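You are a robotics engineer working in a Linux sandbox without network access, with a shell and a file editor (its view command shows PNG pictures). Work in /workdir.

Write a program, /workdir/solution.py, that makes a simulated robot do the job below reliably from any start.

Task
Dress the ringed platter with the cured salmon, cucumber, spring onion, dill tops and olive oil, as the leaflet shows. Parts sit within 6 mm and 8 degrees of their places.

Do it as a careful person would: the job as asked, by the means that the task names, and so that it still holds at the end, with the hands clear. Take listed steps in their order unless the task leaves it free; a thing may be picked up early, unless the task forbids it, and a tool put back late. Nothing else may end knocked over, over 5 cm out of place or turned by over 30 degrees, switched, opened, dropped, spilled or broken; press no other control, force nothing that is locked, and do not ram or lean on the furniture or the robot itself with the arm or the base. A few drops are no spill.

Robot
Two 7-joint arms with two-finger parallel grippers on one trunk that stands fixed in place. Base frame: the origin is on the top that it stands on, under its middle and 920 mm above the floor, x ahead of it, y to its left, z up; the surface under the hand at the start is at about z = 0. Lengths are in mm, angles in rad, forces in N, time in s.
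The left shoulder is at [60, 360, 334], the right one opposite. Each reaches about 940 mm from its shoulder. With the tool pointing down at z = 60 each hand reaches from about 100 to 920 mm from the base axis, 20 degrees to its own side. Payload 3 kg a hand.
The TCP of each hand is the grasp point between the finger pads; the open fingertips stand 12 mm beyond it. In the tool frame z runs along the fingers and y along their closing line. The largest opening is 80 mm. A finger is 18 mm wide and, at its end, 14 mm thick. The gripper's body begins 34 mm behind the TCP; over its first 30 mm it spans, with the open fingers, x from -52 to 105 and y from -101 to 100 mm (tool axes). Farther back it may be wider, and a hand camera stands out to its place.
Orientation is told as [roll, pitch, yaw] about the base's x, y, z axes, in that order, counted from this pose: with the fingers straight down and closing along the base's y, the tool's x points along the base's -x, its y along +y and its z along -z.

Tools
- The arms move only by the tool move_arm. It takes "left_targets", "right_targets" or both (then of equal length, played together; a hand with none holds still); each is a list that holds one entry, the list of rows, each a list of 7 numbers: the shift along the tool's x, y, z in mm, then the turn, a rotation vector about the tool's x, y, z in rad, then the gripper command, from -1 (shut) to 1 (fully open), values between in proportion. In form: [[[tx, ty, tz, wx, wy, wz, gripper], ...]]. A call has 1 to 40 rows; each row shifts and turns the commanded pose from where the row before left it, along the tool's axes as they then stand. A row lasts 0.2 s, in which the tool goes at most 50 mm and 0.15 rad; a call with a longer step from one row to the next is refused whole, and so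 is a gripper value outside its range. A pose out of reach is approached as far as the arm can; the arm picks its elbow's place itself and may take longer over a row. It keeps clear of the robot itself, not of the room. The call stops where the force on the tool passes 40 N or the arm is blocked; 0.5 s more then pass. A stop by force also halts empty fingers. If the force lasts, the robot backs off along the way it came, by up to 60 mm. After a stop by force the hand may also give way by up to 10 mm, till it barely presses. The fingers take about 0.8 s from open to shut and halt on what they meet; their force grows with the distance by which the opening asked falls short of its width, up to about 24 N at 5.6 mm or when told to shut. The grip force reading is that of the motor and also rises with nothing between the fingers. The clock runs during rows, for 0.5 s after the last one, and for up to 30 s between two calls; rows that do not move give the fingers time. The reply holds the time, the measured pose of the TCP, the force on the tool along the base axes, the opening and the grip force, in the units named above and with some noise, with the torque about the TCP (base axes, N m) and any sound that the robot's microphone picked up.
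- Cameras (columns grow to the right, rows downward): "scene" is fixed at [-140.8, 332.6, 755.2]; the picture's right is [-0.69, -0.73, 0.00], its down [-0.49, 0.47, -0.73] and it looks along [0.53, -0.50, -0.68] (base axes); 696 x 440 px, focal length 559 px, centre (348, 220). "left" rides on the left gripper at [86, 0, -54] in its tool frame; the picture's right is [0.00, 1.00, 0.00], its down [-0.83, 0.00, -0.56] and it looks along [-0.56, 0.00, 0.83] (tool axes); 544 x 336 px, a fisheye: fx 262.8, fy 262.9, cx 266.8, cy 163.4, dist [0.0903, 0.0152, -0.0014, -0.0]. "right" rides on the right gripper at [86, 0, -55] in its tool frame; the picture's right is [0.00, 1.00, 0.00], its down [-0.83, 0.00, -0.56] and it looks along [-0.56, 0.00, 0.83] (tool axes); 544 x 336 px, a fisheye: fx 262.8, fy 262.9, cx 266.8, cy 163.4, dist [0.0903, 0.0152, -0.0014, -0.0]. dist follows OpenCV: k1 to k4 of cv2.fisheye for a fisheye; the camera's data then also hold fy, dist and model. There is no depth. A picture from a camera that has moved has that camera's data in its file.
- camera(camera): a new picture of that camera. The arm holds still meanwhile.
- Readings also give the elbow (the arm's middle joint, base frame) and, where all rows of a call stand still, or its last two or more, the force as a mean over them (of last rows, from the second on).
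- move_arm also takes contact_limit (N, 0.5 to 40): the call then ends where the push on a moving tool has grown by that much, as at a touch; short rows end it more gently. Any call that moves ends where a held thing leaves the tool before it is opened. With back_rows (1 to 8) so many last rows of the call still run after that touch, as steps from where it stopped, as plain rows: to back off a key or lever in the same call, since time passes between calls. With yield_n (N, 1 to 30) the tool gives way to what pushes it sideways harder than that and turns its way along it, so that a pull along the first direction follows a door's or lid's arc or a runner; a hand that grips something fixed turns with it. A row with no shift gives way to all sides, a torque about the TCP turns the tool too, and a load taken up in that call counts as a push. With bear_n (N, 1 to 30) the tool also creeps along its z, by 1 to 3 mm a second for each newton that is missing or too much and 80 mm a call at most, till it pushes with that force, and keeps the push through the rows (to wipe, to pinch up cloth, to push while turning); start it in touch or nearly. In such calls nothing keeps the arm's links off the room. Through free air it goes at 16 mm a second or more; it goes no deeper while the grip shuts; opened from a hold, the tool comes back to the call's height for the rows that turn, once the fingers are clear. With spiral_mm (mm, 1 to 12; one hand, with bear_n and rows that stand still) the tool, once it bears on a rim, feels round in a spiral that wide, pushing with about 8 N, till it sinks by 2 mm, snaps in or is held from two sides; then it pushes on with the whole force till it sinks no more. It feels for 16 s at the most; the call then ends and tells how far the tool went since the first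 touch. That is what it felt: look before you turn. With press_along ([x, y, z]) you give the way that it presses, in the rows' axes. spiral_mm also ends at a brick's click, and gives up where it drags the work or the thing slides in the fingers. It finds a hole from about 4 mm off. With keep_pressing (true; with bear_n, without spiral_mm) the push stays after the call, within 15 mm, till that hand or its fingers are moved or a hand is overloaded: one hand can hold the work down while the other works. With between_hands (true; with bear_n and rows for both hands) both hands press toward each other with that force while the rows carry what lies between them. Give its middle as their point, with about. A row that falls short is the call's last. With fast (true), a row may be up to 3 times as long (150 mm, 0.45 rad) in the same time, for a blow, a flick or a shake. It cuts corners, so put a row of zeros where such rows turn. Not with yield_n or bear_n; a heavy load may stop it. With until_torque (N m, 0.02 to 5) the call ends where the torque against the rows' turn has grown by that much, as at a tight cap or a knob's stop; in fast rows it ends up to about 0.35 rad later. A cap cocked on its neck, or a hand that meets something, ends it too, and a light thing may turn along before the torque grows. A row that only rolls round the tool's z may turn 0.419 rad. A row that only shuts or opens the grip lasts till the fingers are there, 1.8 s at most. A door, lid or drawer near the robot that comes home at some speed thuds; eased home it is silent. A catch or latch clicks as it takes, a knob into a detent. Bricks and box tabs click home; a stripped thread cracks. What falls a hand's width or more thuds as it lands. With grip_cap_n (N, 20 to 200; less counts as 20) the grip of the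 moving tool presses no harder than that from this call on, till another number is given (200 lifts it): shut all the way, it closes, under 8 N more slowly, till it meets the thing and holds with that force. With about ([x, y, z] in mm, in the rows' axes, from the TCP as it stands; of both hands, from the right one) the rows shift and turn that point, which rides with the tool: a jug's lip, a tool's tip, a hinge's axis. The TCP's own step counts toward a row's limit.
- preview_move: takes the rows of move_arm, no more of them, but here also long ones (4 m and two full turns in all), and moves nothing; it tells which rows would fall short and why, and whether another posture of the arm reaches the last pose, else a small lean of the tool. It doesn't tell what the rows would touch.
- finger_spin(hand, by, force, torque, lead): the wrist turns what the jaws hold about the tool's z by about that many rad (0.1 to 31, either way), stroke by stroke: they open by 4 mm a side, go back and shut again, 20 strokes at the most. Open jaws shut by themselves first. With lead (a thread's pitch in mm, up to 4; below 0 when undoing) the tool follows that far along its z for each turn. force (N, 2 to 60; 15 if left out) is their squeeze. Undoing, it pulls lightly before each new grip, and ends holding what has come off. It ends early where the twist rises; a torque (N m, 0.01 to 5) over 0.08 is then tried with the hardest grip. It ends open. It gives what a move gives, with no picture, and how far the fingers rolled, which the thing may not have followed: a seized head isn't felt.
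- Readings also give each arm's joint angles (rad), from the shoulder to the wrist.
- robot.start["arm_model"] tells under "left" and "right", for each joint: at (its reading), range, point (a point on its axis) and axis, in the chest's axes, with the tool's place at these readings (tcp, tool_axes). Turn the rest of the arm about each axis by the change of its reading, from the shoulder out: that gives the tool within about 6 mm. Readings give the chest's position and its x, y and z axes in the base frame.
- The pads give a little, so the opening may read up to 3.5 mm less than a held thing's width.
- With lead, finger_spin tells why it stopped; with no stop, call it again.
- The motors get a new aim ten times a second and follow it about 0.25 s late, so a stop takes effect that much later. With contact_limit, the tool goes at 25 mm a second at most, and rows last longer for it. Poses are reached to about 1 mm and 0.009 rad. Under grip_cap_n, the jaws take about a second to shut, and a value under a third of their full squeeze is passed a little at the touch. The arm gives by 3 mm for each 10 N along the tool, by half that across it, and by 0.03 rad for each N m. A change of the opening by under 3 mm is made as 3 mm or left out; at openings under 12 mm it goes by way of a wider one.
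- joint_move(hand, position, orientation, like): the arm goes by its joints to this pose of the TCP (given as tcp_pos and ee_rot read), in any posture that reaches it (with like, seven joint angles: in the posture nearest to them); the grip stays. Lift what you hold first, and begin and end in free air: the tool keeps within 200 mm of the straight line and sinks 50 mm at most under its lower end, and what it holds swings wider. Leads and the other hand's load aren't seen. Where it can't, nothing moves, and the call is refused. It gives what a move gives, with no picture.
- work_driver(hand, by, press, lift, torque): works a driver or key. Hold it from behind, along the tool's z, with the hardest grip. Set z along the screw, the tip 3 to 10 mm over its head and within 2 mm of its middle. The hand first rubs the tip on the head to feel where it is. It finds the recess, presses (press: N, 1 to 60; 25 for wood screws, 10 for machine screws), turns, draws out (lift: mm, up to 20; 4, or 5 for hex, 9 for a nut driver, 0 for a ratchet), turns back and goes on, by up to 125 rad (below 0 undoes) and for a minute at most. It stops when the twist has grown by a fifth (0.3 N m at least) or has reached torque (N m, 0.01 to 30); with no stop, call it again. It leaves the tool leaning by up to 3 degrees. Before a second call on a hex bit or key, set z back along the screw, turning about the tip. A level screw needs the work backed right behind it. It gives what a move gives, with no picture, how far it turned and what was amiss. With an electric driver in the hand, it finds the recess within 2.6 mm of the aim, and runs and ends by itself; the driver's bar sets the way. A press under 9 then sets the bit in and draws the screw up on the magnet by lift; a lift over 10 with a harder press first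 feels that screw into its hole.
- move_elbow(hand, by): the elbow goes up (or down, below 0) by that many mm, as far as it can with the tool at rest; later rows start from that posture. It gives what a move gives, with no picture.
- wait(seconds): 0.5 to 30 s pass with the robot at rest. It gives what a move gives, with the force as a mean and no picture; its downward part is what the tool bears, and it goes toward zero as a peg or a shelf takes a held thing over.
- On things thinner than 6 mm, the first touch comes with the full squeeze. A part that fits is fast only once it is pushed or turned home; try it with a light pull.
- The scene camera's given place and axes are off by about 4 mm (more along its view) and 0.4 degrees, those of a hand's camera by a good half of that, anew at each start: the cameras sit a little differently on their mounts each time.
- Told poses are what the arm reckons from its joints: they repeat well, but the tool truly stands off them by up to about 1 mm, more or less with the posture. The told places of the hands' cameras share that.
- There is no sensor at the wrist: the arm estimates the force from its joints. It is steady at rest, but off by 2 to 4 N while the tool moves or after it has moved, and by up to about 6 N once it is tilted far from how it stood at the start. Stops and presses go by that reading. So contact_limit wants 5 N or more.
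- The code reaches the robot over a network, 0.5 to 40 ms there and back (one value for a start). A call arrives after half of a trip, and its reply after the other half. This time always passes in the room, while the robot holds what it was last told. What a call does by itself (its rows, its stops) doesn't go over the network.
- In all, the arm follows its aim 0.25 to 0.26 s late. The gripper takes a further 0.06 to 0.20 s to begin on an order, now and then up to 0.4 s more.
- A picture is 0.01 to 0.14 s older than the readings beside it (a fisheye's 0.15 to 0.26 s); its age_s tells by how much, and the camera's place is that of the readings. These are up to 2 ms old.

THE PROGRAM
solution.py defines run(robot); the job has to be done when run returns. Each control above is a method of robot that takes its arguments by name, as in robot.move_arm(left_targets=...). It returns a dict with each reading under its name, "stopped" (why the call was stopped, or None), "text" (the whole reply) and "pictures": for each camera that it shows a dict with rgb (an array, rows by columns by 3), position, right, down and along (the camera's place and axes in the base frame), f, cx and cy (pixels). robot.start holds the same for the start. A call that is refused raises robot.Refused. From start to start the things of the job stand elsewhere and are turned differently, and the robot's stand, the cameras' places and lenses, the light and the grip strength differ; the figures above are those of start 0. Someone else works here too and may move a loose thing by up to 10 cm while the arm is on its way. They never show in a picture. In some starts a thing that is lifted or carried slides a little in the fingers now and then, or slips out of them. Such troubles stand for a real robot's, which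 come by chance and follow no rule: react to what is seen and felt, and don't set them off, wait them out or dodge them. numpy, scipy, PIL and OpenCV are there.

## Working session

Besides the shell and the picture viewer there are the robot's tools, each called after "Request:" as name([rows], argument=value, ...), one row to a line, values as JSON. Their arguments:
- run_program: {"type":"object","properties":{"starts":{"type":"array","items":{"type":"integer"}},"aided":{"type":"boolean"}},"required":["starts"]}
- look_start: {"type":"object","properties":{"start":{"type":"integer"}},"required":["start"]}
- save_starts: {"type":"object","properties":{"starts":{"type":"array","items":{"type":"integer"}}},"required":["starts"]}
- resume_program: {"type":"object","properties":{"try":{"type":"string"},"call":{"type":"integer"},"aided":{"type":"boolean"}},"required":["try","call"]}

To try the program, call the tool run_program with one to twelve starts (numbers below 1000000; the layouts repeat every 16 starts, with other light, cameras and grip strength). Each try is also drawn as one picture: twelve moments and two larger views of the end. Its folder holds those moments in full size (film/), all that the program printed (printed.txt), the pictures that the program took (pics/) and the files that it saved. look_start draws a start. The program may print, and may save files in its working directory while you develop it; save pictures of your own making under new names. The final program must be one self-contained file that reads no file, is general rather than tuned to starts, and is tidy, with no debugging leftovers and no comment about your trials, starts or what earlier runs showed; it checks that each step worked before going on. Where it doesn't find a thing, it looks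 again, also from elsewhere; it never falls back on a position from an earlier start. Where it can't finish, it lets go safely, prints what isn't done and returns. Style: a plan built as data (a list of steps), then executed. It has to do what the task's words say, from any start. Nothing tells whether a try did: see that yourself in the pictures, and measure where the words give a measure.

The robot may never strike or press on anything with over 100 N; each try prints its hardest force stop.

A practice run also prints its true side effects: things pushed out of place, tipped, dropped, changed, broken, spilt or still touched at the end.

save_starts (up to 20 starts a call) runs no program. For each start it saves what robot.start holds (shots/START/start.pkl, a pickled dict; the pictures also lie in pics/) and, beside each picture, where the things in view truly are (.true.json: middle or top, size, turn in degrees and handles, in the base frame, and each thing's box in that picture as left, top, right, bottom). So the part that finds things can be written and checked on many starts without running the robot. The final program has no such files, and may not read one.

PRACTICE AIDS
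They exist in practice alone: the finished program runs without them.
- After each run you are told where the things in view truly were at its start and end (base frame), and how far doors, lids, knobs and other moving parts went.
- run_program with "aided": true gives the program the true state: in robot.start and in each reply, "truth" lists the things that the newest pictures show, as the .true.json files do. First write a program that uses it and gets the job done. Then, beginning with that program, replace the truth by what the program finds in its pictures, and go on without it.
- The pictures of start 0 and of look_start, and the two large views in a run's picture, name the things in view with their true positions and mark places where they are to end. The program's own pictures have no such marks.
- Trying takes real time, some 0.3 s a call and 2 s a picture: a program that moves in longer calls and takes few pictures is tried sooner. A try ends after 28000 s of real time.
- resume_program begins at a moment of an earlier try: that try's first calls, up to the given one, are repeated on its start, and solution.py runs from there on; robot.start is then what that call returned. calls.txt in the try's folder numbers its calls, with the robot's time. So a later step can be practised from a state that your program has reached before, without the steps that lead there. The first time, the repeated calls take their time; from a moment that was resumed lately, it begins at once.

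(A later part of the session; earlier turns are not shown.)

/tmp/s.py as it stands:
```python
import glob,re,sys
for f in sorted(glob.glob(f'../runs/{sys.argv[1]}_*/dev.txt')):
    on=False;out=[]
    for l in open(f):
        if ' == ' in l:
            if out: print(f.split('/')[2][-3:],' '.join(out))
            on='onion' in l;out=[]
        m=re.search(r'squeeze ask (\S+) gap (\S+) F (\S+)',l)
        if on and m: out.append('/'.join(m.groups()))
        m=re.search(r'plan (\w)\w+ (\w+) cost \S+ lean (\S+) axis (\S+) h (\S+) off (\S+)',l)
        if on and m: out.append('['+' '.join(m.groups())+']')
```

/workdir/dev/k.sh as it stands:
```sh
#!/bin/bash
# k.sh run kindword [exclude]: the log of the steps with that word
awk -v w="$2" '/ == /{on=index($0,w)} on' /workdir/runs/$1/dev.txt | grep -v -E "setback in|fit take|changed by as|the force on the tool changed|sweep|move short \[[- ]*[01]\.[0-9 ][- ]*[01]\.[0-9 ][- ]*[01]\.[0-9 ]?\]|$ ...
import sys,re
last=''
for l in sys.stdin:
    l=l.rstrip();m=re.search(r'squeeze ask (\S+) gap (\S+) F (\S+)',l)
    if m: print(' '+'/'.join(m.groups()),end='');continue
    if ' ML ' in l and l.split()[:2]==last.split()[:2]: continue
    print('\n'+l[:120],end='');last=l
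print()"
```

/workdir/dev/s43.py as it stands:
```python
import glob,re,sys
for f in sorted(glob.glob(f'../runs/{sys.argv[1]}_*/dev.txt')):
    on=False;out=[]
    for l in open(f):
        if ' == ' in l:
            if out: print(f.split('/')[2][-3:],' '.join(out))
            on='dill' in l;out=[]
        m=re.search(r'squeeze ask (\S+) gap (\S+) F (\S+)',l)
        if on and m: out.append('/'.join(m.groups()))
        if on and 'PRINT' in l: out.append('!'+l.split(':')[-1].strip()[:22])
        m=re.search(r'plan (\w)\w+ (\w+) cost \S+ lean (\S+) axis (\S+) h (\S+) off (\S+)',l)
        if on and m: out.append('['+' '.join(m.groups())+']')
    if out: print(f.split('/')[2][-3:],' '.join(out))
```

Request:
run_program(starts=[140,141,142,143,144,145,146,147,148,149,150,151], aided=true)

```text
start 140: the program ran to its end; ended at 1575 s after 1165 calls; force stops 0; side effects: none; picture: runs/055_start140/film.png
truly, at the start (base frame, mm): ringed platter middle [350.0, -120.0, 7.0], turned -90.0 degrees; cucumber cup middle [200.0, 109.0, 21.0], turned -49.0 degrees; salmon roll middle [507.0, -298.0, 15.0], turned 121.0 degrees; dill top middle [516.0, 168.0, 6.0], turned 99.0 degrees; cucumber ribbon curl middle [380.0, 63.0, 14.0], turned -10.0 degrees; spring onion brush middle [462.0, 175.0, 37.0], turned -93.0 degrees; cucumber cup middle [173.0, -143.0, 13.0], turned -145.0 degrees; salmon roll middle [171.0, -268.0, 15.0], turned -4.0 degrees; dill top middle [516.0, -126.0, 6.0], turned 144.0 degrees; cucumber ribbon curl middle [299.0, 79.0, 22.0], turned 3.0 degrees; spring onion brush middle [458.0, 111.0, 37.0], turned -93.0 degrees; cucumber cup middle [287.0, 150.0, 21.0], turned 56.0 degrees; salmon roll middle [412.0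, -271.0, 23.0], turned 45.0 degrees; dill top middle [384.0, 148.0, 6.0], turned -38.0 degrees; cucumber ribbon curl middle [189.0, -61.0, 14.0], turned 24.0 degrees; spring onion brush middle [455.0, 47.0, 37.0], turned -93.0 degrees
truly, at the end (base frame, mm): ringed platter middle [350.0, -120.0, 7.0], turned -90.0 degrees; cucumber cup middle [319.0, -61.0, 22.0], turned -74.0 degrees; salmon roll middle [319.0, -62.0, 33.0], turned 167.0 degrees; dill top middle [316.0, -175.0, 54.0], turned 149.0 degrees; cucumber ribbon curl middle [384.0, -62.0, 23.0], turned 14.0 degrees; spring onion brush middle [384.0, -178.0, 41.0], turned -105.0 degrees; cucumber cup middle [421.0, -120.0, 22.0], turned -32.0 degrees; salmon roll middle [319.0, -180.0, 33.0], turned -55.0 degrees; dill top middle [417.0, -123.0, 54.0], turned -121.0 degrees; cucumber ribbon curl middle [385.0, -179.0, 23.0], turned -48.0 degrees; spring onion brush middle [285.0, -121.0, 41.0], turned -104.0 degrees; cucumber cup middle [319.0, -180.0, 22.0], turned 25.0 degrees; salmon roll middle [422.0, -121.0, 33.0], turned 43.0 degrees; dill top middle [315.0, -64.0, 54.0], turned -140.0 degrees; cucumber ribbon curl middle [284.0, -121.0, 23.0], turned -8.0 degrees; spring onion brush middle [384.0, -63.0, 41.0], turned -100.0 degrees
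the salmon roll on ring 3: the fingers met something on their way to the salmon roll
the salmon roll on ring 5: the fingers met something on their way to the salmon roll
the salmon roll on ring 5: the fingers met something on their way to the salmon roll
219 views 1969 s

start 141: the program ran to its end; ended at 1607 s after 1159 calls; force stops 0; side effects: none; picture: runs/055_start141/film.png
truly, at the start (base frame, mm): ringed platter middle [350.0, -120.0, 7.0], turned -90.0 degrees; salmon roll middle [183.0, -313.0, 23.0], turned -119.0 degrees; dill top middle [596.0, 86.0, 6.0], turned 79.0 degrees; cucumber ribbon curl middle [420.0, 134.0, 14.0], turned 51.0 degrees; spring onion brush middle [495.0, 138.0, 37.0], turned -90.0 degrees; salmon roll middle [426.0, -305.0, 15.0], turned 102.0 degrees; dill top middle [339.0, 148.0, 6.0], turned 43.0 degrees; cucumber ribbon curl middle [394.0, 53.0, 14.0], turned -173.0 degrees; spring onion brush middle [495.0, 74.0, 37.0], turned -90.0 degrees; salmon roll middle [512.0, -102.0, 15.0], turned 33.0 degrees; dill top middle [612.0, 193.0, 6.0], turned 138.0 degrees; cucumber ribbon curl middle [320.0, 43.0, 18.0], turned -99.0 degrees; spring onion brush middle [495.0, 10.0, 37.0], turned -90.0 degrees; olive oil dish middle [365.0, -400.0, 22.0], turned 142.0 degrees; garnish block middle [495.0, 90.0, 12.0], turned -90.0 degrees; leaflet middle [650.0, -167.0, 133.0], turned -91.0 degrees
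truly, at the end (base frame, mm): ringed platter middle [350.0, -120.0, 7.0], turned -90.0 degrees; cucumber cup middle [318.0, -179.0, 22.0], turned -128.0 degrees; salmon roll middle [319.0, -179.0, 33.0], turned 172.0 degrees; dill top middle [417.0, -117.0, 53.0], turned -180.0 degrees; cucumber ribbon curl middle [384.0, -179.0, 23.0], turned 28.0 degrees; spring onion brush middle [385.0, -179.0, 41.0], turned -92.0 degrees; cucumber cup middle [319.0, -60.0, 22.0], turned -68.0 degrees; salmon roll middle [318.0, -62.0, 33.0], turned 161.0 degrees; dill top middle [314.0, -63.0, 54.0], turned -141.0 degrees; cucumber ribbon curl middle [384.0, -61.0, 23.0], turned -127.0 degrees; spring onion brush middle [282.0, -119.0, 41.0], turned -79.0 degrees; cucumber cup middle [421.0, -120.0, 22.0], turned -131.0 degrees; salmon roll middle [422.0, -120.0, 33.0], turned 63.0 degrees; dill top middle [316.0, -176.0, 54.0], turned 159.0 degrees; cucumber ribbon curl middle [282.0, -119.0, 23.0], turned 92.0 degrees; spring onion brush middle [383.0, -61.0, 41.0], turned -75.0 degrees
the salmon roll on ring 5: the fingers met something on their way to the salmon roll
229 views 1974 s

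start 142: the program ran to its end; ended at 1652 s after 1171 calls; force stops 0; side effects: bites dill0 broken; picture: runs/055_start142/film.png
truly, at the start (base frame, mm): ringed platter middle [350.0, -170.0, 7.0], turned -90.0 degrees; cucumber cup middle [212.0, 109.0, 21.0], turned -90.0 degrees; salmon roll middle [171.0, -335.0, 15.0], turned 32.0 degrees; dill top middle [537.0, 42.0, 6.0], turned -31.0 degrees; cucumber ribbon curl middle [273.0, 109.0, 22.0], turned -90.0 degrees; spring onion brush middle [495.0, 88.0, 37.0], turned -90.0 degrees; cucumber cup middle [176.0, -6.0, 21.0], turned 72.0 degrees; salmon roll middle [180.0, -445.0, 15.0], turned 158.0 degrees; dill top middle [680.0, 84.0, 6.0], turned -67.0 degrees; cucumber ribbon curl middle [321.0, 10.0, 18.0], turned -15.0 degrees; spring onion brush middle [495.0, 24.0, 37.0], turned -90.0 degrees; cucumber cup middle [411.0, 39.0, 13.0], turned -31.0 degrees; salmon roll middle [360.0, -433.0, 23.0], turned -172.0 degrees; dill top middle [454.0, 135.0, 6.0], turned 173.0 degrees; cucumber ribbon curl middle [178.0, -157.0, 14.0], turned -107.0 degrees; spring onion brush middle [495.0, -40.0, 37.0], turned -90.0 degrees
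truly, at the end (base frame, mm): ringed platter middle [350.0, -170.0, 7.0], turned -90.0 degrees; cucumber cup middle [317.0, -228.0, 22.0], turned 54.0 degrees; salmon roll middle [319.0, -112.0, 33.0], turned -104.0 degrees; dill top middle [416.0, -166.0, 54.0], turned 179.0 degrees; cucumber ribbon curl middle [384.0, -229.0, 23.0], turned -128.0 degrees; spring onion brush middle [385.0, -229.0, 41.0], turned -124.0 degrees; cucumber cup middle [319.0, -111.0, 22.0], turned -170.0 degrees; salmon roll middle [317.0, -229.0, 33.0], turned -123.0 degrees; dill top middle [312.0, -228.0, 54.0], turned -160.0 degrees; cucumber ribbon curl middle [385.0, -112.0, 23.0], turned -7.0 degrees; spring onion brush middle [283.0, -170.0, 41.0], turned 90.0 degrees; cucumber cup middle [420.0, -170.0, 22.0], turned -28.0 degrees; salmon roll middle [420.0, -170.0, 33.0], turned -139.0 degrees; dill top middle [314.0, -114.0, 54.0], turned -140.0 degrees; cucumber ribbon curl middle [284.0, -170.0, 23.0], turned -98.0 degrees; spring onion brush middle [384.0, -112.0, 41.0], turned -76.0 degrees
the dill top on ring 5: no dill top is to be seen
229 views 2020 s

start 143: the program ran to its end; ended at 1492 s after 1053 calls; force stops 0; side effects: none; picture: runs/055_start143/film.png
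truly, at the start (base frame, mm): ringed platter middle [350.0, -120.0, 7.0], turned -90.0 degrees; cucumber cup middle [212.0, 159.0, 21.0], turned -90.0 degrees; salmon roll middle [489.0, -283.0, 15.0], turned -1.0 degrees; dill top middle [593.0, 116.0, 6.0], turned 75.0 degrees; cucumber ribbon curl middle [280.0, 130.0, 22.0], turned -177.0 degrees; spring onion brush middle [498.0, 138.0, 37.0], turned -89.0 degrees; cucumber cup middle [386.0, 153.0, 13.0], turned 90.0 degrees; salmon roll middle [260.0, -343.0, 23.0], turned -169.0 degrees; dill top middle [397.0, 70.0, 6.0], turned 69.0 degrees; cucumber ribbon curl middle [180.0, -173.0, 14.0], turned 61.0 degrees; spring onion brush middle [499.0, 74.0, 37.0], turned -89.0 degrees; cucumber cup middle [187.0, 45.0, 21.0], turned 44.0 degrees; salmon roll middle [444.0, -300.0, 15.0], turned 175.0 degrees; dill top middle [525.0, -221.0, 6.0], turned -118.0 degrees; cucumber ribbon curl middle [312.0, 47.0, 20.0], turned -11.0 degrees; spring onion brush middle [501.0, 10.0, 37.0], turned -89.0 degrees
truly, at the end (base frame, mm): ringed platter middle [350.0, -120.0, 7.0], turned -90.0 degrees; cucumber cup middle [319.0, -179.0, 22.0], turned -137.0 degrees; salmon roll middle [419.0, -119.0, 33.0], turned 37.0 degrees; dill top middle [315.0, -175.0, 54.0], turned 161.0 degrees; cucumber ribbon curl middle [383.0, -178.0, 23.0], turned 111.0 degrees; spring onion brush middle [384.0, -177.0, 41.0], turned -95.0 degrees; cucumber cup middle [420.0, -120.0, 22.0], turned 62.0 degrees; salmon roll middle [319.0, -180.0, 33.0], turned 78.0 degrees; dill top middle [315.0, -65.0, 54.0], turned -110.0 degrees; cucumber ribbon curl middle [282.0, -119.0, 23.0], turned 68.0 degrees; spring onion brush middle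 [283.0, -120.0, 41.0], turned -92.0 degrees; cucumber cup middle [317.0, -60.0, 22.0], turned -51.0 degrees; salmon roll middle [318.0, -62.0, 33.0], turned -136.0 degrees; dill top middle [415.0, -117.0, 54.0], turned 180.0 degrees; cucumber ribbon curl middle [384.0, -61.0, 23.0], turned 54.0 degrees; spring onion brush middle [384.0, -61.0, 41.0], turned -74.0 degrees
201 views 1993 s

start 144: the program ran to its end; ended at 1571 s after 1146 calls; force stops 0; side effects: none; picture: runs/055_start144/film.png
truly, at the start (base frame, mm): ringed platter middle [350.0, -220.0, 7.0], turned -90.0 degrees; cucumber cup middle [212.0, 59.0, 21.0], turned -90.0 degrees; salmon roll middle [254.0, -463.0, 23.0], turned -114.0 degrees; dill top middle [574.0, 72.0, 6.0], turned 127.0 degrees; cucumber ribbon curl middle [411.0, 10.0, 14.0], turned 14.0 degrees; spring onion brush middle [495.0, 38.0, 37.0], turned -90.0 degrees; cucumber cup middle [322.0, -66.0, 17.0], turned -176.0 degrees; salmon roll middle [186.0, -335.0, 14.0], turned 8.0 degrees; dill top middle [501.0, -139.0, 6.0], turned 79.0 degrees; cucumber ribbon curl middle [193.0, -112.0, 19.0], turned 158.0 degrees; spring onion brush middle [495.0, -26.0, 37.0], turned -90.0 degrees; cucumber cup middle [181.0, -247.0, 13.0], turned 95.0 degrees; salmon roll middle [469.0, -392.0, 15.0], turned 18.0 degrees; dill top middle [493.0, -328.0, 6.0], turned 35.0 degrees; cucumber ribbon curl middle [345.0, -1.0, 14.0], turned 5.0 degrees; spring onion brush middle [495.0, -90.0, 37.0], turned -90.0 degrees
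truly, at the end (base frame, mm): ringed platter middle [350.0, -220.0, 7.0], turned -90.0 degrees; cucumber cup middle [317.0, -278.0, 22.0], turned 15.0 degrees; salmon roll middle [318.0, -279.0, 33.0], turned -50.0 degrees; dill top middle [313.0, -278.0, 54.0], turned -161.0 degrees; cucumber ribbon curl middle [384.0, -279.0, 23.0], turned -1.0 degrees; spring onion brush middle [384.0, -280.0, 41.0], turned -81.0 degrees; cucumber cup middle [421.0, -219.0, 22.0], turned 174.0 degrees; salmon roll middle [314.0, -162.0, 33.0], turned -145.0 degrees; dill top middle [417.0, -222.0, 54.0], turned -149.0 degrees; cucumber ribbon curl middle [283.0, -220.0, 23.0], turned -107.0 degrees; spring onion brush middle [281.0, -221.0, 41.0], turned 32.0 degrees; cucumber cup middle [313.0, -161.0, 22.0], turned -87.0 degrees; salmon roll middle [421.0, -220.0, 33.0], turned 43.0 degrees; dill top middle [312.0, -164.0, 54.0], turned -130.0 degrees; cucumber ribbon curl middle [385.0, -160.0, 23.0], turned 24.0 degrees; spring onion brush middle [385.0, -160.0, 41.0], turned -84.0 degrees
215 views 1870 s

start 145: the program ran to its end; ended at 1777 s after 1288 calls; force stops 0; side effects: none; picture: runs/055_start145/film.png
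truly, at the start (base frame, mm): ringed platter middle [350.0, -120.0, 7.0], turned -90.0 degrees; cucumber cup middle [175.0, -95.0, 13.0], turned -100.0 degrees; salmon roll middle [248.0, -438.0, 15.0], turned 76.0 degrees; dill top middle [548.0, 189.0, 6.0], turned 168.0 degrees; cucumber ribbon curl middle [273.0, 159.0, 22.0], turned -90.0 degrees; spring onion brush middle [495.0, 138.0, 37.0], turned -90.0 degrees; cucumber cup middle [190.0, 149.0, 21.0], turned -101.0 degrees; salmon roll middle [203.0, -200.0, 15.0], turned -179.0 degrees; dill top middle [393.0, 139.0, 6.0], turned 6.0 degrees; cucumber ribbon curl middle [337.0, 94.0, 14.0], turned -174.0 degrees; spring onion brush middle [495.0, 74.0, 37.0], turned -90.0 degrees; cucumber cup middle [420.0, 41.0, 13.0], turned -56.0 degrees; salmon roll middle [242.0, -323.0, 23.0], turned -83.0 degrees; dill top middle [512.0, -203.0, 6.0], turned -102.0 degrees; cucumber ribbon curl middle [378.0, -281.0, 22.0], turned 80.0 degrees; spring onion brush middle [495.0, 10.0, 37.0], turned -90.0 degrees
truly, at the end (base frame, mm): ringed platter middle [350.0, -120.0, 7.0], turned -90.0 degrees; cucumber cup middle [318.0, -62.0, 22.0], turned -51.0 degrees; salmon roll middle [320.0, -180.0, 33.0], turned -172.0 degrees; dill top middle [312.0, -63.0, 54.0], turned -150.0 degrees; cucumber ribbon curl middle [383.0, -178.0, 23.0], turned -140.0 degrees; spring onion brush middle [383.0, -178.0, 41.0], turned -114.0 degrees; cucumber cup middle [318.0, -179.0, 22.0], turned -140.0 degrees; salmon roll middle [420.0, -119.0, 33.0], turned -150.0 degrees; dill top middle [416.0, -122.0, 54.0], turned -130.0 degrees; cucumber ribbon curl middle [383.0, -61.0, 23.0], turned -130.0 degrees; spring onion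 brush middle [280.0, -121.0, 41.0], turned -70.0 degrees; cucumber cup middle [420.0, -119.0, 22.0], turned -71.0 degrees; salmon roll middle [317.0, -63.0, 33.0], turned -38.0 degrees; dill top middle [374.0, -113.0, 38.0], turned -58.0 degrees; cucumber ribbon curl middle [280.0, -121.0, 23.0], turned 72.0 degrees; spring onion brush middle [383.0, -61.0, 41.0], turned -93.0 degrees
the dill top on ring 1: it has slipped out of the fingers
the dill top on ring 5: no dill top is to be seen
the dill top on ring 5: no dill top is to be seen
300 views 2151 s

start 146: the program ran to its end; ended at 1856 s after 1303 calls; force stops 0; side effects: none; picture: runs/055_start146/film.png
truly, at the start (base frame, mm): ringed platter middle [350.0, -70.0, 7.0], turned -90.0 degrees; cucumber cup middle [212.0, 209.0, 21.0], turned -90.0 degrees; salmon roll middle [175.0, -121.0, 15.0], turned 57.0 degrees; dill top middle [621.0, 189.0, 6.0], turned -107.0 degrees; cucumber ribbon curl middle [189.0, -42.0, 14.0], turned 118.0 degrees; spring onion brush middle [477.0, 207.0, 37.0], turned -88.0 degrees; cucumber cup middle [380.0, 193.0, 13.0], turned -138.0 degrees; salmon roll middle [413.0, -228.0, 14.0], turned -81.0 degrees; dill top middle [504.0, -18.0, 6.0], turned 155.0 degrees; cucumber ribbon curl middle [273.0, 145.0, 22.0], turned -20.0 degrees; spring onion brush middle [479.0, 143.0, 37.0], turned -88.0 degrees; cucumber cup middle [212.0, 81.0, 21.0], turned -40.0 degrees; salmon roll middle [495.0, -94.0, 15.0], turned 44.0 degrees; dill top middle [504.0, -151.0, 6.0], turned -12.0 degrees; cucumber ribbon curl middle [273.0, 81.0, 22.0], turned 50.0 degrees; spring onion brush middle [481.0, 79.0, 37.0], turned -88.0 degrees
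truly, at the end (base frame, mm): ringed platter middle [350.0, -70.0, 7.0], turned -90.0 degrees; cucumber cup middle [319.0, -11.0, 22.0], turned -54.0 degrees; salmon roll middle [318.0, -12.0, 33.0], turned 97.0 degrees; dill top middle [330.0, -139.0, 45.0], turned -170.0 degrees; cucumber ribbon curl middle [281.0, -71.0, 23.0], turned 146.0 degrees; spring onion brush middle [384.0, -129.0, 41.0], turned -128.0 degrees; cucumber cup middle [319.0, -129.0, 22.0], turned -154.0 degrees; salmon roll middle [319.0, -128.0, 33.0], turned 159.0 degrees; dill top middle [421.0, -69.0, 54.0], turned 178.0 degrees; cucumber ribbon curl middle [384.0, -129.0, 23.0], turned -44.0 degrees; spring onion brush middle [281.0, -70.0, 41.0], turned -98.0 degrees; cucumber cup middle [421.0, -68.0, 22.0], turned -84.0 degrees; salmon roll middle [421.0, -69.0, 33.0], turned 48.0 degrees; dill top middle [312.0, -13.0, 54.0], turned -140.0 degrees; cucumber ribbon curl middle [384.0, -11.0, 23.0], turned 56.0 degrees; spring onion brush middle [384.0, -12.0, 41.0], turned -114.0 degrees
the dill top on ring 1: it stopped 3 mm above its seat
the dill top on ring 5: no clear way for the left arm
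246 views 2296 s

start 147: the program ran to its end; ended at 1479 s after 1085 calls; force stops 0; side effects: none; picture: runs/055_start147/film.png
truly, at the start (base frame, mm): ringed platter middle [346.0, -125.0, 7.0], turned -90.0 degrees; cucumber cup middle [424.0, 61.0, 13.0], turned 153.0 degrees; salmon roll middle [481.0, -317.0, 15.0], turned -171.0 degrees; dill top middle [588.0, 167.0, 6.0], turned -166.0 degrees; cucumber ribbon curl middle [432.0, 153.0, 14.0], turned -95.0 degrees; spring onion brush middle [495.0, 138.0, 37.0], turned -90.0 degrees; cucumber cup middle [212.0, 95.0, 21.0], turned -65.0 degrees; salmon roll middle [235.0, -407.0, 23.0], turned 20.0 degrees; dill top middle [359.0, 98.0, 6.0], turned -152.0 degrees; cucumber ribbon curl middle [313.0, 158.0, 19.0], turned -178.0 degrees; spring onion brush middle [495.0, 74.0, 37.0], turned -90.0 degrees; cucumber cup middle [212.0, 31.0, 21.0], turned -40.0 degrees; salmon roll middle [316.0, -367.0, 23.0], turned -130.0 degrees; dill top middle [356.0, 30.0, 6.0], turned -147.0 degrees; cucumber ribbon curl middle [175.0, -90.0, 14.0], turned -85.0 degrees; spring onion brush middle [495.0, 10.0, 37.0], turned -90.0 degrees
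truly, at the end (base frame, mm): ringed platter middle [346.0, -125.0, 7.0], turned -90.0 degrees; cucumber cup middle [415.0, -123.0, 22.0], turned 169.0 degrees; salmon roll middle [416.0, -124.0, 33.0], turned -132.0 degrees; dill top middle [308.0, -183.0, 54.0], turned -151.0 degrees; cucumber ribbon curl middle [379.0, -183.0, 23.0], turned 126.0 degrees; spring onion brush middle [378.0, -183.0, 41.0], turned -129.0 degrees; cucumber cup middle [315.0, -183.0, 22.0], turned 29.0 degrees; salmon roll middle [313.0, -183.0, 33.0], turned 9.0 degrees; dill top middle [309.0, -69.0, 54.0], turned -141.0 degrees; cucumber ribbon curl middle [278.0, -127.0, 23.0], turned 122.0 degrees; spring onion brush middle [279.0, -127.0, 41.0], turned -109.0 degrees; cucumber cup middle [313.0, -66.0, 22.0], turned -87.0 degrees; salmon roll middle [314.0, -68.0, 33.0], turned 168.0 degrees; dill top middle [416.0, -123.0, 54.0], turned -180.0 degrees; cucumber ribbon curl middle [380.0, -64.0, 23.0], turned -44.0 degrees; spring onion brush middle [379.0, -65.0, 41.0], turned -85.0 degrees
219 views 1854 s

start 148: the program ran to its end; ended at 1753 s after 1284 calls; force stops 0; side effects: none; picture: runs/055_start148/film.png
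truly, at the start (base frame, mm): ringed platter middle [350.0, -120.0, 7.0], turned -90.0 degrees; cucumber cup middle [212.0, 159.0, 21.0], turned -90.0 degrees; salmon roll middle [172.0, -257.0, 15.0], turned -176.0 degrees; dill top middle [630.0, 136.0, 6.0], turned -85.0 degrees; cucumber ribbon curl middle [379.0, 66.0, 14.0], turned -179.0 degrees; spring onion brush middle [495.0, 138.0, 37.0], turned -90.0 degrees; cucumber cup middle [212.0, 95.0, 21.0], turned -65.0 degrees; salmon roll middle [184.0, -403.0, 15.0], turned 93.0 degrees; dill top middle [518.0, -60.0, 6.0], turned 107.0 degrees; cucumber ribbon curl middle [189.0, -140.0, 14.0], turned -68.0 degrees; spring onion brush middle [495.0, 74.0, 37.0], turned -90.0 degrees; cucumber cup middle [183.0, 3.0, 21.0], turned -160.0 degrees; salmon roll middle [271.0, -439.0, 15.0], turned 116.0 degrees; dill top middle [442.0, 192.0, 6.0], turned -34.0 degrees; cucumber ribbon curl middle [311.0, 50.0, 20.0], turned -58.0 degrees; spring onion brush middle [495.0, 10.0, 37.0], turned -90.0 degrees
truly, at the end (base frame, mm): ringed platter middle [350.0, -120.0, 7.0], turned -90.0 degrees; cucumber cup middle [318.0, -178.0, 22.0], turned -133.0 degrees; salmon roll middle [420.0, -121.0, 33.0], turned -132.0 degrees; dill top middle [312.0, -177.0, 54.0], turned -151.0 degrees; cucumber ribbon curl middle [384.0, -61.0, 23.0], turned -149.0 degrees; spring onion brush middle [383.0, -177.0, 41.0], turned -122.0 degrees; cucumber cup middle [319.0, -61.0, 22.0], turned -78.0 degrees; salmon roll middle [317.0, -177.0, 33.0], turned 65.0 degrees; dill top middle [416.0, -124.0, 54.0], turned -120.0 degrees; cucumber ribbon curl middle [281.0, -121.0, 23.0], turned 144.0 degrees; spring onion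 brush middle [282.0, -121.0, 41.0], turned -104.0 degrees; cucumber cup middle [421.0, -120.0, 22.0], turned 105.0 degrees; salmon roll middle [319.0, -63.0, 33.0], turned -42.0 degrees; dill top middle [314.0, -64.0, 54.0], turned -140.0 degrees; cucumber ribbon curl middle [383.0, -178.0, 23.0], turned 133.0 degrees; spring onion brush middle [385.0, -61.0, 41.0], turned -97.0 degrees
the salmon roll on ring 3: it has slipped out of the fingers
the salmon roll on ring 3: the right arm refused a move: it found no way there; nothing moved
247 views 2021 s

start 149: the program ran to its end; ended at 1438 s after 1063 calls; force stops 0; side effects: none; picture: runs/055_start149/film.png
truly, at the start (base frame, mm): ringed platter middle [350.0, -120.0, 7.0], turned -90.0 degrees; cucumber cup middle [364.0, 144.0, 13.0], turned 175.0 degrees; salmon roll middle [179.0, -99.0, 15.0], turned 8.0 degrees; dill top middle [428.0, 149.0, 6.0], turned -105.0 degrees; cucumber ribbon curl middle [409.0, 71.0, 14.0], turned 41.0 degrees; spring onion brush middle [495.0, 138.0, 37.0], turned -90.0 degrees; cucumber cup middle [191.0, 129.0, 21.0], turned 127.0 degrees; salmon roll middle [176.0, -186.0, 15.0], turned -40.0 degrees; dill top middle [591.0, 118.0, 6.0], turned 120.0 degrees; cucumber ribbon curl middle [273.0, 95.0, 22.0], turned -20.0 degrees; spring onion brush middle [495.0, 74.0, 37.0], turned -90.0 degrees; cucumber cup middle [212.0, 31.0, 21.0], turned -40.0 degrees; salmon roll middle [514.0, -209.0, 15.0], turned 169.0 degrees; dill top middle [443.0, -309.0, 6.0], turned -94.0 degrees; cucumber ribbon curl middle [273.0, 31.0, 22.0], turned 50.0 degrees; spring onion brush middle [495.0, 10.0, 37.0], turned -90.0 degrees
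truly, at the end (base frame, mm): ringed platter middle [350.0, -120.0, 7.0], turned -90.0 degrees; cucumber cup middle [318.0, -178.0, 22.0], turned 175.0 degrees; salmon roll middle [319.0, -62.0, 33.0], turned 22.0 degrees; dill top middle [314.0, -63.0, 54.0], turned -141.0 degrees; cucumber ribbon curl middle [384.0, -61.0, 23.0], turned 78.0 degrees; spring onion brush middle [385.0, -179.0, 41.0], turned -110.0 degrees; cucumber cup middle [318.0, -62.0, 22.0], turned 94.0 degrees; salmon roll middle [317.0, -178.0, 33.0], turned -42.0 degrees; dill top middle [318.0, -177.0, 54.0], turned -160.0 degrees; cucumber ribbon curl middle [384.0, -178.0, 23.0], turned -82.0 degrees; spring onion brush middle [282.0, -121.0, 41.0], turned -94.0 degrees; cucumber cup middle [419.0, -118.0, 22.0], turned -112.0 degrees; salmon roll middle [419.0, -120.0, 33.0], turned -165.0 degrees; dill top middle [415.0, -116.0, 54.0], turned 179.0 degrees; cucumber ribbon curl middle [281.0, -120.0, 23.0], turned 24.0 degrees; spring onion brush middle [384.0, -62.0, 41.0], turned -85.0 degrees
the cucumber cup on ring 3: the fingers found nothing to hold
204 views 1792 s

start 150: the program ran to its end; ended at 1520 s after 1170 calls; force stops 1, the hardest at 58 N; side effects: none; picture: runs/055_start150/film.png
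truly, at the start (base frame, mm): ringed platter middle [350.0, -320.0, 7.0], turned -90.0 degrees; cucumber cup middle [193.0, -296.0, 13.0], turned -80.0 degrees; salmon roll middle [304.0, -565.0, 23.0], turned 128.0 degrees; dill top middle [425.0, -144.0, 6.0], turned -48.0 degrees; cucumber ribbon curl middle [357.0, -138.0, 14.0], turned -79.0 degrees; spring onion brush middle [509.0, -48.0, 37.0], turned -89.0 degrees; cucumber cup middle [173.0, -83.0, 19.0], turned 103.0 degrees; salmon roll middle [186.0, -406.0, 15.0], turned -117.0 degrees; dill top middle [433.0, -51.0, 6.0], turned 95.0 degrees; cucumber ribbon curl middle [342.0, -58.0, 14.0], turned 106.0 degrees; spring onion brush middle [510.0, -112.0, 37.0], turned -89.0 degrees; cucumber cup middle [174.0, -162.0, 20.0], turned -74.0 degrees; salmon roll middle [495.0, -596.0, 15.0], turned -75.0 degrees; dill top middle [527.0, -269.0, 6.0], turned 154.0 degrees; cucumber ribbon curl middle [273.0, -169.0, 22.0], turned 50.0 degrees; spring onion brush middle [511.0, -176.0, 37.0], turned -89.0 degrees
truly, at the end (base frame, mm): ringed platter middle [350.0, -320.0, 7.0], turned -90.0 degrees; cucumber cup middle [420.0, -319.0, 22.0], turned -76.0 degrees; salmon roll middle [317.0, -262.0, 33.0], turned 49.0 degrees; dill top middle [312.0, -263.0, 54.0], turned -141.0 degrees; cucumber ribbon curl middle [385.0, -261.0, 23.0], turned -109.0 degrees; spring onion brush middle [384.0, -378.0, 41.0], turned -100.0 degrees; cucumber cup middle [318.0, -378.0, 22.0], turned 108.0 degrees; salmon roll middle [421.0, -321.0, 33.0], turned -42.0 degrees; dill top middle [318.0, -376.0, 54.0], turned -150.0 degrees; cucumber ribbon curl middle [383.0, -378.0, 23.0], turned 87.0 degrees; spring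 onion brush middle [281.0, -320.0, 41.0], turned -113.0 degrees; cucumber cup middle [318.0, -260.0, 22.0], turned -84.0 degrees; salmon roll middle [318.0, -378.0, 33.0], turned -156.0 degrees; dill top middle [417.0, -323.0, 54.0], turned -131.0 degrees; cucumber ribbon curl middle [281.0, -320.0, 23.0], turned 17.0 degrees; spring onion brush middle [385.0, -261.0, 41.0], turned -108.0 degrees
the olive oil dish on the middle ring: the fingers found nothing to hold
213 views 1757 s

start 151: the program ran to its end; ended at 1981 s after 1456 calls; force stops 0; side effects: none; picture: runs/055_start151/film.png
truly, at the start (base frame, mm): ringed platter middle [350.0, -120.0, 7.0], turned -90.0 degrees; cucumber cup middle [212.0, 159.0, 21.0], turned -90.0 degrees; salmon roll middle [425.0, -298.0, 14.0], turned 92.0 degrees; dill top middle [506.0, 168.0, 41.0], turned -94.0 degrees; cucumber ribbon curl middle [341.0, 154.0, 14.0], turned -17.0 degrees; spring onion brush middle [506.0, 140.0, 37.0], turned -93.0 degrees; cucumber cup middle [212.0, 95.0, 21.0], turned -65.0 degrees; salmon roll middle [498.0, -376.0, 15.0], turned 55.0 degrees; dill top middle [434.0, 158.0, 6.0], turned 5.0 degrees; cucumber ribbon curl middle [418.0, 63.0, 14.0], turned -52.0 degrees; spring onion brush middle [503.0, 76.0, 37.0], turned -93.0 degrees; cucumber cup middle [187.0, -82.0, 13.0], turned -96.0 degrees; salmon roll middle [502.0, -220.0, 15.0], turned -72.0 degrees; dill top middle [598.0, 103.0, 6.0], turned -131.0 degrees; cucumber ribbon curl middle [175.0, -183.0, 14.0], turned 128.0 degrees; spring onion brush middle [499.0, 12.0, 37.0], turned -93.0 degrees
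truly, at the end (base frame, mm): ringed platter middle [350.0, -120.0, 7.0], turned -90.0 degrees; cucumber cup middle [319.0, -180.0, 22.0], turned -127.0 degrees; salmon roll middle [318.0, -64.0, 33.0], turned -160.0 degrees; dill top middle [312.0, -65.0, 53.0], turned -116.0 degrees; cucumber ribbon curl middle [385.0, -179.0, 23.0], turned 9.0 degrees; spring onion brush middle [386.0, -179.0, 41.0], turned 28.0 degrees; cucumber cup middle [318.0, -62.0, 22.0], turned -56.0 degrees; salmon roll middle [320.0, -181.0, 33.0], turned 34.0 degrees; dill top middle [417.0, -115.0, 53.0], turned 180.0 degrees; cucumber ribbon curl middle [384.0, -59.0, 23.0], turned 4.0 degrees; spring onion brush middle [283.0, -120.0, 41.0], turned -76.0 degrees; cucumber cup middle [421.0, -119.0, 22.0], turned -153.0 degrees; salmon roll middle [422.0, -119.0, 33.0], turned -58.0 degrees; dill top middle [331.0, -161.0, 37.0], turned -171.0 degrees; cucumber ribbon curl middle [282.0, -120.0, 23.0], turned 130.0 degrees; spring onion brush middle [384.0, -60.0, 41.0], turned -104.0 degrees
the dill top on ring 5: no dill top is to be seen
the dill top on ring 5: no dill top is to be seen
the dill top on ring 5: no dill top is to be seen
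307 views 2481 s
```

```bash
cd /workdir/dev; python3 s.py 055 | cut -c1-170
```

```text
055_start140 o-83:26/2H S-42:30/3 S-42:30/2 S-42:30/4
  v188 30/3 T2[2.1 1.6] s[-3.2 2.4] r sp-149 -> T3[2.1 1.6]
  v202 30/2 T1[1.3 1.2] s[-2.8 0.9] r sp-149 -> T2[1.4 2.1]
  v214 30/4 T5[3.3 -3.] s[-2. -2.3] l sp-151 -> T8[3.8 -2.2]
055_start141 o122:26/2 S-42:31/3 S-36:30/4 S-42:31/2H
  v200 31/3 T4[0.7 -3.] z55 s[-3.4 -1.9] l sp-147 -> T8[2.5 -2.] z53
  v212 30/4 T1[2.3 0.6] s[-1.7 1.2] r sp-149 -> T2[2.5 1.5]
  v224 31/2 T2[2.3 -1.7] z55 s[-1.9 -2.1] l sp-148 -> T3[2.3 -1.7]
055_start142 o90:3/4 S-42:28/3 S-42:30/4 o-92:32/3L S-42:30/6
  v176 28/3 T2[2. -2.6] s[-2.1 -1.5] l sp-148 -> T5[3.4 -3.]
  v188 30/4 T1[1.9 2.3] s[-3.4 1.2] r sp-148 -> T1[1.9 2.3]
  v224 30/6 T1[1.7 -0.9] s[-1.5 -0.4] l sp-150 -> T4[3.6 -0.5]
055_start143 S-54:31/2H S-48:30/5 o-88:26/5 S-42:30/5LH
  v168 31/2 T0[4.7 -2.] s[-0.3 -1.4] l sp-147 -> T1[4.2 -1.1]
  v180 30/5 T2[3.4 0.9] s[-0.9 1.9] r sp-147 -> T5[3.3 2.3]
  v196 30/5 T4[2.9 -1.1] z53 s[-2.7 -1.6] l sp-146 -> T5[3.7 -1.7]
055_start144 o-76:27/6 S-42:30/3L o-78:30/5 S-42:30/3L S-42:30/3
  v182 30/3 T2[0.8 -0.] s[-3.2 -0.] r sp-142 -> T6[0.8 2.]
  v198 30/3 T2[6.1 -0.3] s[2. 0.2] r sp-149 -> T6[4.5 1.4]
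  v210 30/3 T1[3.1 -1.4] s[-2.2 -0.3] l sp-149 -> T2[2.9 -0.4]
055_start145 S-54:30/3SLIP S-42:30/3 S-42:30/6
  v191 30/3 T2[2.8 -0.4] s[-2.2 0.4] r sp-148 -> T5[2.6 1.8]
  v205 30/6 T1[3.3 0.6] s[-1.7 1.6] l sp-148 -> T1[3.3 1.6]
055_start146 o-75:26/4 S-42:30/3 o-75:32/2 S-36:30/2H o66:27/3 S-48:30/2
  v209 30/3 T7[-2.6 -3.5] s[-2.2 -2.2] l sp-150 -> T8[-2.2 -2.2]
  v225 30/2 T2[3.2 0.5] s[-1.7 1.4] r sp-149 -> T5[4.3 1.3]
  v241 30/2 T32[-11.8 -4.4] s[-1.3 -2.8] l sp-151 -> T64[-16.8 -4.1] z45
055_start147 S-54:30/6 S-42:30/3 S-42:30/6
  v190 30/6 T2[1.1 -2.2] s[-2.1 -0.6] l sp-146 -> T8[-1.6 -1.4]
  v202 30/3 T1[1.3 2.5] s[-2.8 2.2] r sp-149 -> T1[2.3 2.3]
  v214 30/6 T1[3.9 -2.1] s[-0.1 -1.1] r sp-150 -> T4[4.9 -1.1]
055_start148 o-77:28/6 S-42:30/6 o67:27/5 S-30:30/6 o-96:32/6 S-42:30/5
  v210 30/6 T1[3.1 1.3] s[-1.4 1.6] r sp-147 -> T3[3.6 2.2]
  v226 30/6 T1[1.2 1.4] z53 s[-2.7 2.1] r sp-149 -> T1[2.4 2.2]
  v242 30/5 T1[4. -2.2] s[-1. -2.2] r sp-150 -> T1[4. -2.2]
055_start149 S-54:30/3 S-42:30/3 S-42:30/3
  v175 30/3 T1[2.3 -1.8] s[-1. -0.2] l sp-147 -> T4[4.5 -1.7]
  v187 30/3 T0[2.4 1.8] s[-2.7 1.7] r sp-149 -> T2[2.4 1.8]
  v199 30/3 T2[2.5 -2.2] s[-0.8 -0.8] l sp-147 -> T9[-1.6 -1.9]
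055_start150 o96:26/3 S-54:31/2 o78:28/4 S-42:30/3 S-48:30/4
  v180 31/2 T1[0.9 2.2] z55 s[-2.3 2.3] r sp-149 -> T3[2.2 2.8] -> the stop); the commanded pose is now the measured one
  v196 30/3 T3[4.4 1.5] s[-0.7 1.4] r sp-150 -> T3[4.4 1.5]
  v208 30/4 T2[1.1 -0.5] z55 s[-1.9 -0.5] r sp-148 -> T8[-1.9 -2.5]
055_start151 o68:26/7 S-42:30/6 S6:29/6 S-54:30/3L S-42:28/0
  v180 30/6 T4[1.9 -3.5] z53 s[-3.1 -2.9] l sp-149 -> T8[3.3 -3.9] z53
  v194 29/6 T4[5.3 3.3] z53 s[0.3 3.6] r sp24 -> T7[5.5 0.5] z53
  v206 30/3 T34[-9. -4.3] z60 s[-0. -1.4] l sp-150 -> T68[-12.6 -3.8] z47
```

```bash
cd /workdir/dev; python3 s43.py 055 | grep -E "^142" | cut -c1-600; for r in 145 146 151; do echo "### $r"; ./k.sh 055_start$r "dill top on ring 5" | head -32; done
```

```text
142 [r StopoverFalse 14 90 22 9] 3.4/3.9/0.0 11.0/10.9/0.1 2.8/2.8/3.6 [l Seat 35 -42 58 4] 31.8/31.6/0.1 31.2/31.6/0.0 30.7/30.8/0.1 30.1/29.7/0.0 29.6/29.7/0.1 29.0/28.8/0.5 28.5/28.8/0.3 27.9/28.3/1.8 27.5/28.0/3.2
142 [r Seat 35 -42 61 4] 31.8/31.9/0.0 31.2/31.1/0.1 30.7/31.1/0.6 30.1/30.5/2.1 29.7/30.2/2.1 29.3/30.0/3.7
142 !no dill top is to be s
142 [l StopoverFalse -16 -92 58 4] 32.7/32.8/0.0 32.2/32.2/1.0 31.8/31.9/2.9 [l Seat 36 -42 58 4] 31.8/31.9/0.0 31.2/31.1/0.4 30.7/29.7/6.0 !1652 v229 PRINT 229 vi
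### 145

v207 == the dill top on ring 5
v217 P ring 5: no dill top is to be seen
v217 == the dill top on ring 5
v227 P ring 5: no dill top is to be seen
v227 == the dill top on ring 5
v237 P ring 5: no dill top is to be seen
v237 == the dill top on ring 5
v247 P ring 5: no dill top is to be seen
v247 == the dill top on ring 5
v257 P ring 5: no dill top is to be seen
v257 == the dill top on ring 5
v267 P ring 5: no dill top is to be seen
v267 == the dill top on ring 5
v277 P ring 5: no dill top is to be seen
v277 == the dill top on ring 5
v287 P ring 5: no dill top is to be seen
v287 == the dill top on ring 5
v297 P ring 5: no dill top is to be seen
v300 PRINT Not done: the dill top on ring 5
v300 PRINT 300 views 2151 s
### 146

v227 == the dill top on ring 5
v230 inspect top [622.3 188. 9.2] t78 | err [1.3 -1. 3.2] T78
v230 plan left StopoverFalse cost 7.2 lean -8 axis 66 h 59 off 2 w 34.8 32.7/33.0/0.1 32.2/32.0/0.0 31.6/32.0/0.1 31.1/30.9/0.2 30.5/30.0/0.0 30.0/30.0/0.1 29.4/29.0/0.1 28.9/29.0/0.0 28.3/27.9/0.0 27.8/27.9/0.1 27.2/27.2/0.2 26.6/26.9/1.5 26.2/26.7/2.4 25.9/26.7/2.7
v231 P ring 5: no clear way for the left arm
v231 == the dill top on ring 5
v231 release left side 60 gap 26.3 stem y -0.1 belly 34 spin []
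v234 inspect top [270.7 -272.8 17.5] t77 | err [-2.3 1.2 3.5] T78
v234 plan left Seat cost 3.0 lean 29 axis -48 h 61 off 4 w 32.8 31.8/31.5/0.1 31.2/31.5/0.1 30.7/30.9/1.5 30.3/30.6/1.2 29.9/30.6/2.1 29.5/30.4/2.0
v237 ML [-1.9 1.3 -0.7] 4 deg a0.81 top [317.1 -128.3 108.9] t4 | err [-1.9 -1.3 1.9] T1
v239 ML [-2.1 2.7 0.5] 5 deg a0.75 top [316.8 -126. 92.4] t5 | err [-4.2 2. 2.4] T4
v241 ML [-1.1 2.5 0.4] 3 deg a0.65 top [318.7 -127.4 79.2] t3 | err [-7.3 5.6 2.2] T14
v241 lowered d T27
v241 before d T32
v241 release left side -52 gap 30.2 stem y 0.1 belly -178 spin -151
v243 after d T64
v246 PRINT 246 views 2296 s
### 151

v196 == the dill top on ring 5
v199 inspect top [598.3 101.3 8.6] t78 | err [0.3 -1.7 2.6] T78
v199 plan left Seat cost 4.1 lean 24 axis -54 h 61 off 4 w 32.8 31.8/31.7/0.0 31.2/31.7/0.0 30.7/30.7/1.3
v200 STOP move_arm row 1 (left hand): the held thing left the tool; the commanded p 30.3/30.4/2.6
v202 ML [-1.2 0.3 -0.4] 1 deg a0.76 top [319.2 -178.9 109.7] t1 | err [0.2 -1.9 -0.3] T1
v204 ML [-1.8 2.7 0.8] 6 deg a0.87 top [317.6 -175.7 92.6] t6 | err [-2.4 0.3 0.6] T1
v206 ML [-0.1 0.7 0.1] 1 deg a0.91 top [318.2 -177. 77.4] t1 | err [-3.8 3. -2.6] T13
v206 lowered d T29
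v206 before d T34
v206 release left side -51 gap 30.1 stem y 0.2 belly -178 spin -150
v208 after d T68
v211 GONE top [315.2 -175. 53. ] t1 look_over_platter
v211 == the dill top on ring 5
v214 inspect None None
v224 P ring 5: no dill top is to be seen
v224 == the dill top on ring 5
v234 P ring 5: no dill top is to be seen
v234 == the dill top on ring 5
v244 P ring 5: no dill top is to be seen
v244 == the dill top on ring 5
v254 P ring 5: no dill top is to be seen
v254 == the dill top on ring 5
v264 P ring 5: no dill top is to be seen
v264 == the dill top on ring 5
v274 P ring 5: no dill top is to be seen
v274 == the dill top on ring 5
v287 inspect top [328.9 -186.4 48.5] t68 | err [1.9 -0.4 1.5] T68
v287 plan left Seat cost 3.7 lean 26 axis -42 h 64 off 0 w 32.8 31.8/32.0/0.4 31.2/31.0/0.1 30.7/31.0/0.3 30.1/30.1/0.3 29.6/29.1/0.4 29.0/29.1/0.3 28.5/28.2/0.1 27.9/28.2/0.0 27.4/27.5/0.2 26.8/26.2/0.1 26.3/26.6/0.1 25.7/25.6/0.1 25.2/25.6/0.3 24.6/24.6/0.0 24.1/24.6/0.1 23.5/23.4/0.0 23.0/22.7/0.4 22.4/22.7/0.1 21.9/21.8/0.5 32.9/32.6/0.2 21.3/21.8/0.0 32.3/32.6/0.0 20.8/20.8/0.1 31.8/31.7/0.0 20.2/20.8/0.7 31.2/31.7/0.0 19.7/19.8/0.0 30.7/30.7/0.1 19.1/18.9/0.3 30.1/29.8/0.0 18.6/18.9/0.3 29.6/29.8/0.0 18.0/17.9/0.1 29.0/28.8/0.0 17.5/17.9/0.1 28.5/28.8/0.0 16.9/16.6/0.2 27.9/27.8/0.0
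v288 P ring 5: the fingers found nothing to hold
v288 == the dill top on ring 5
v291 GONE top [328.9 -186.4 48.5] t68 inspect
```

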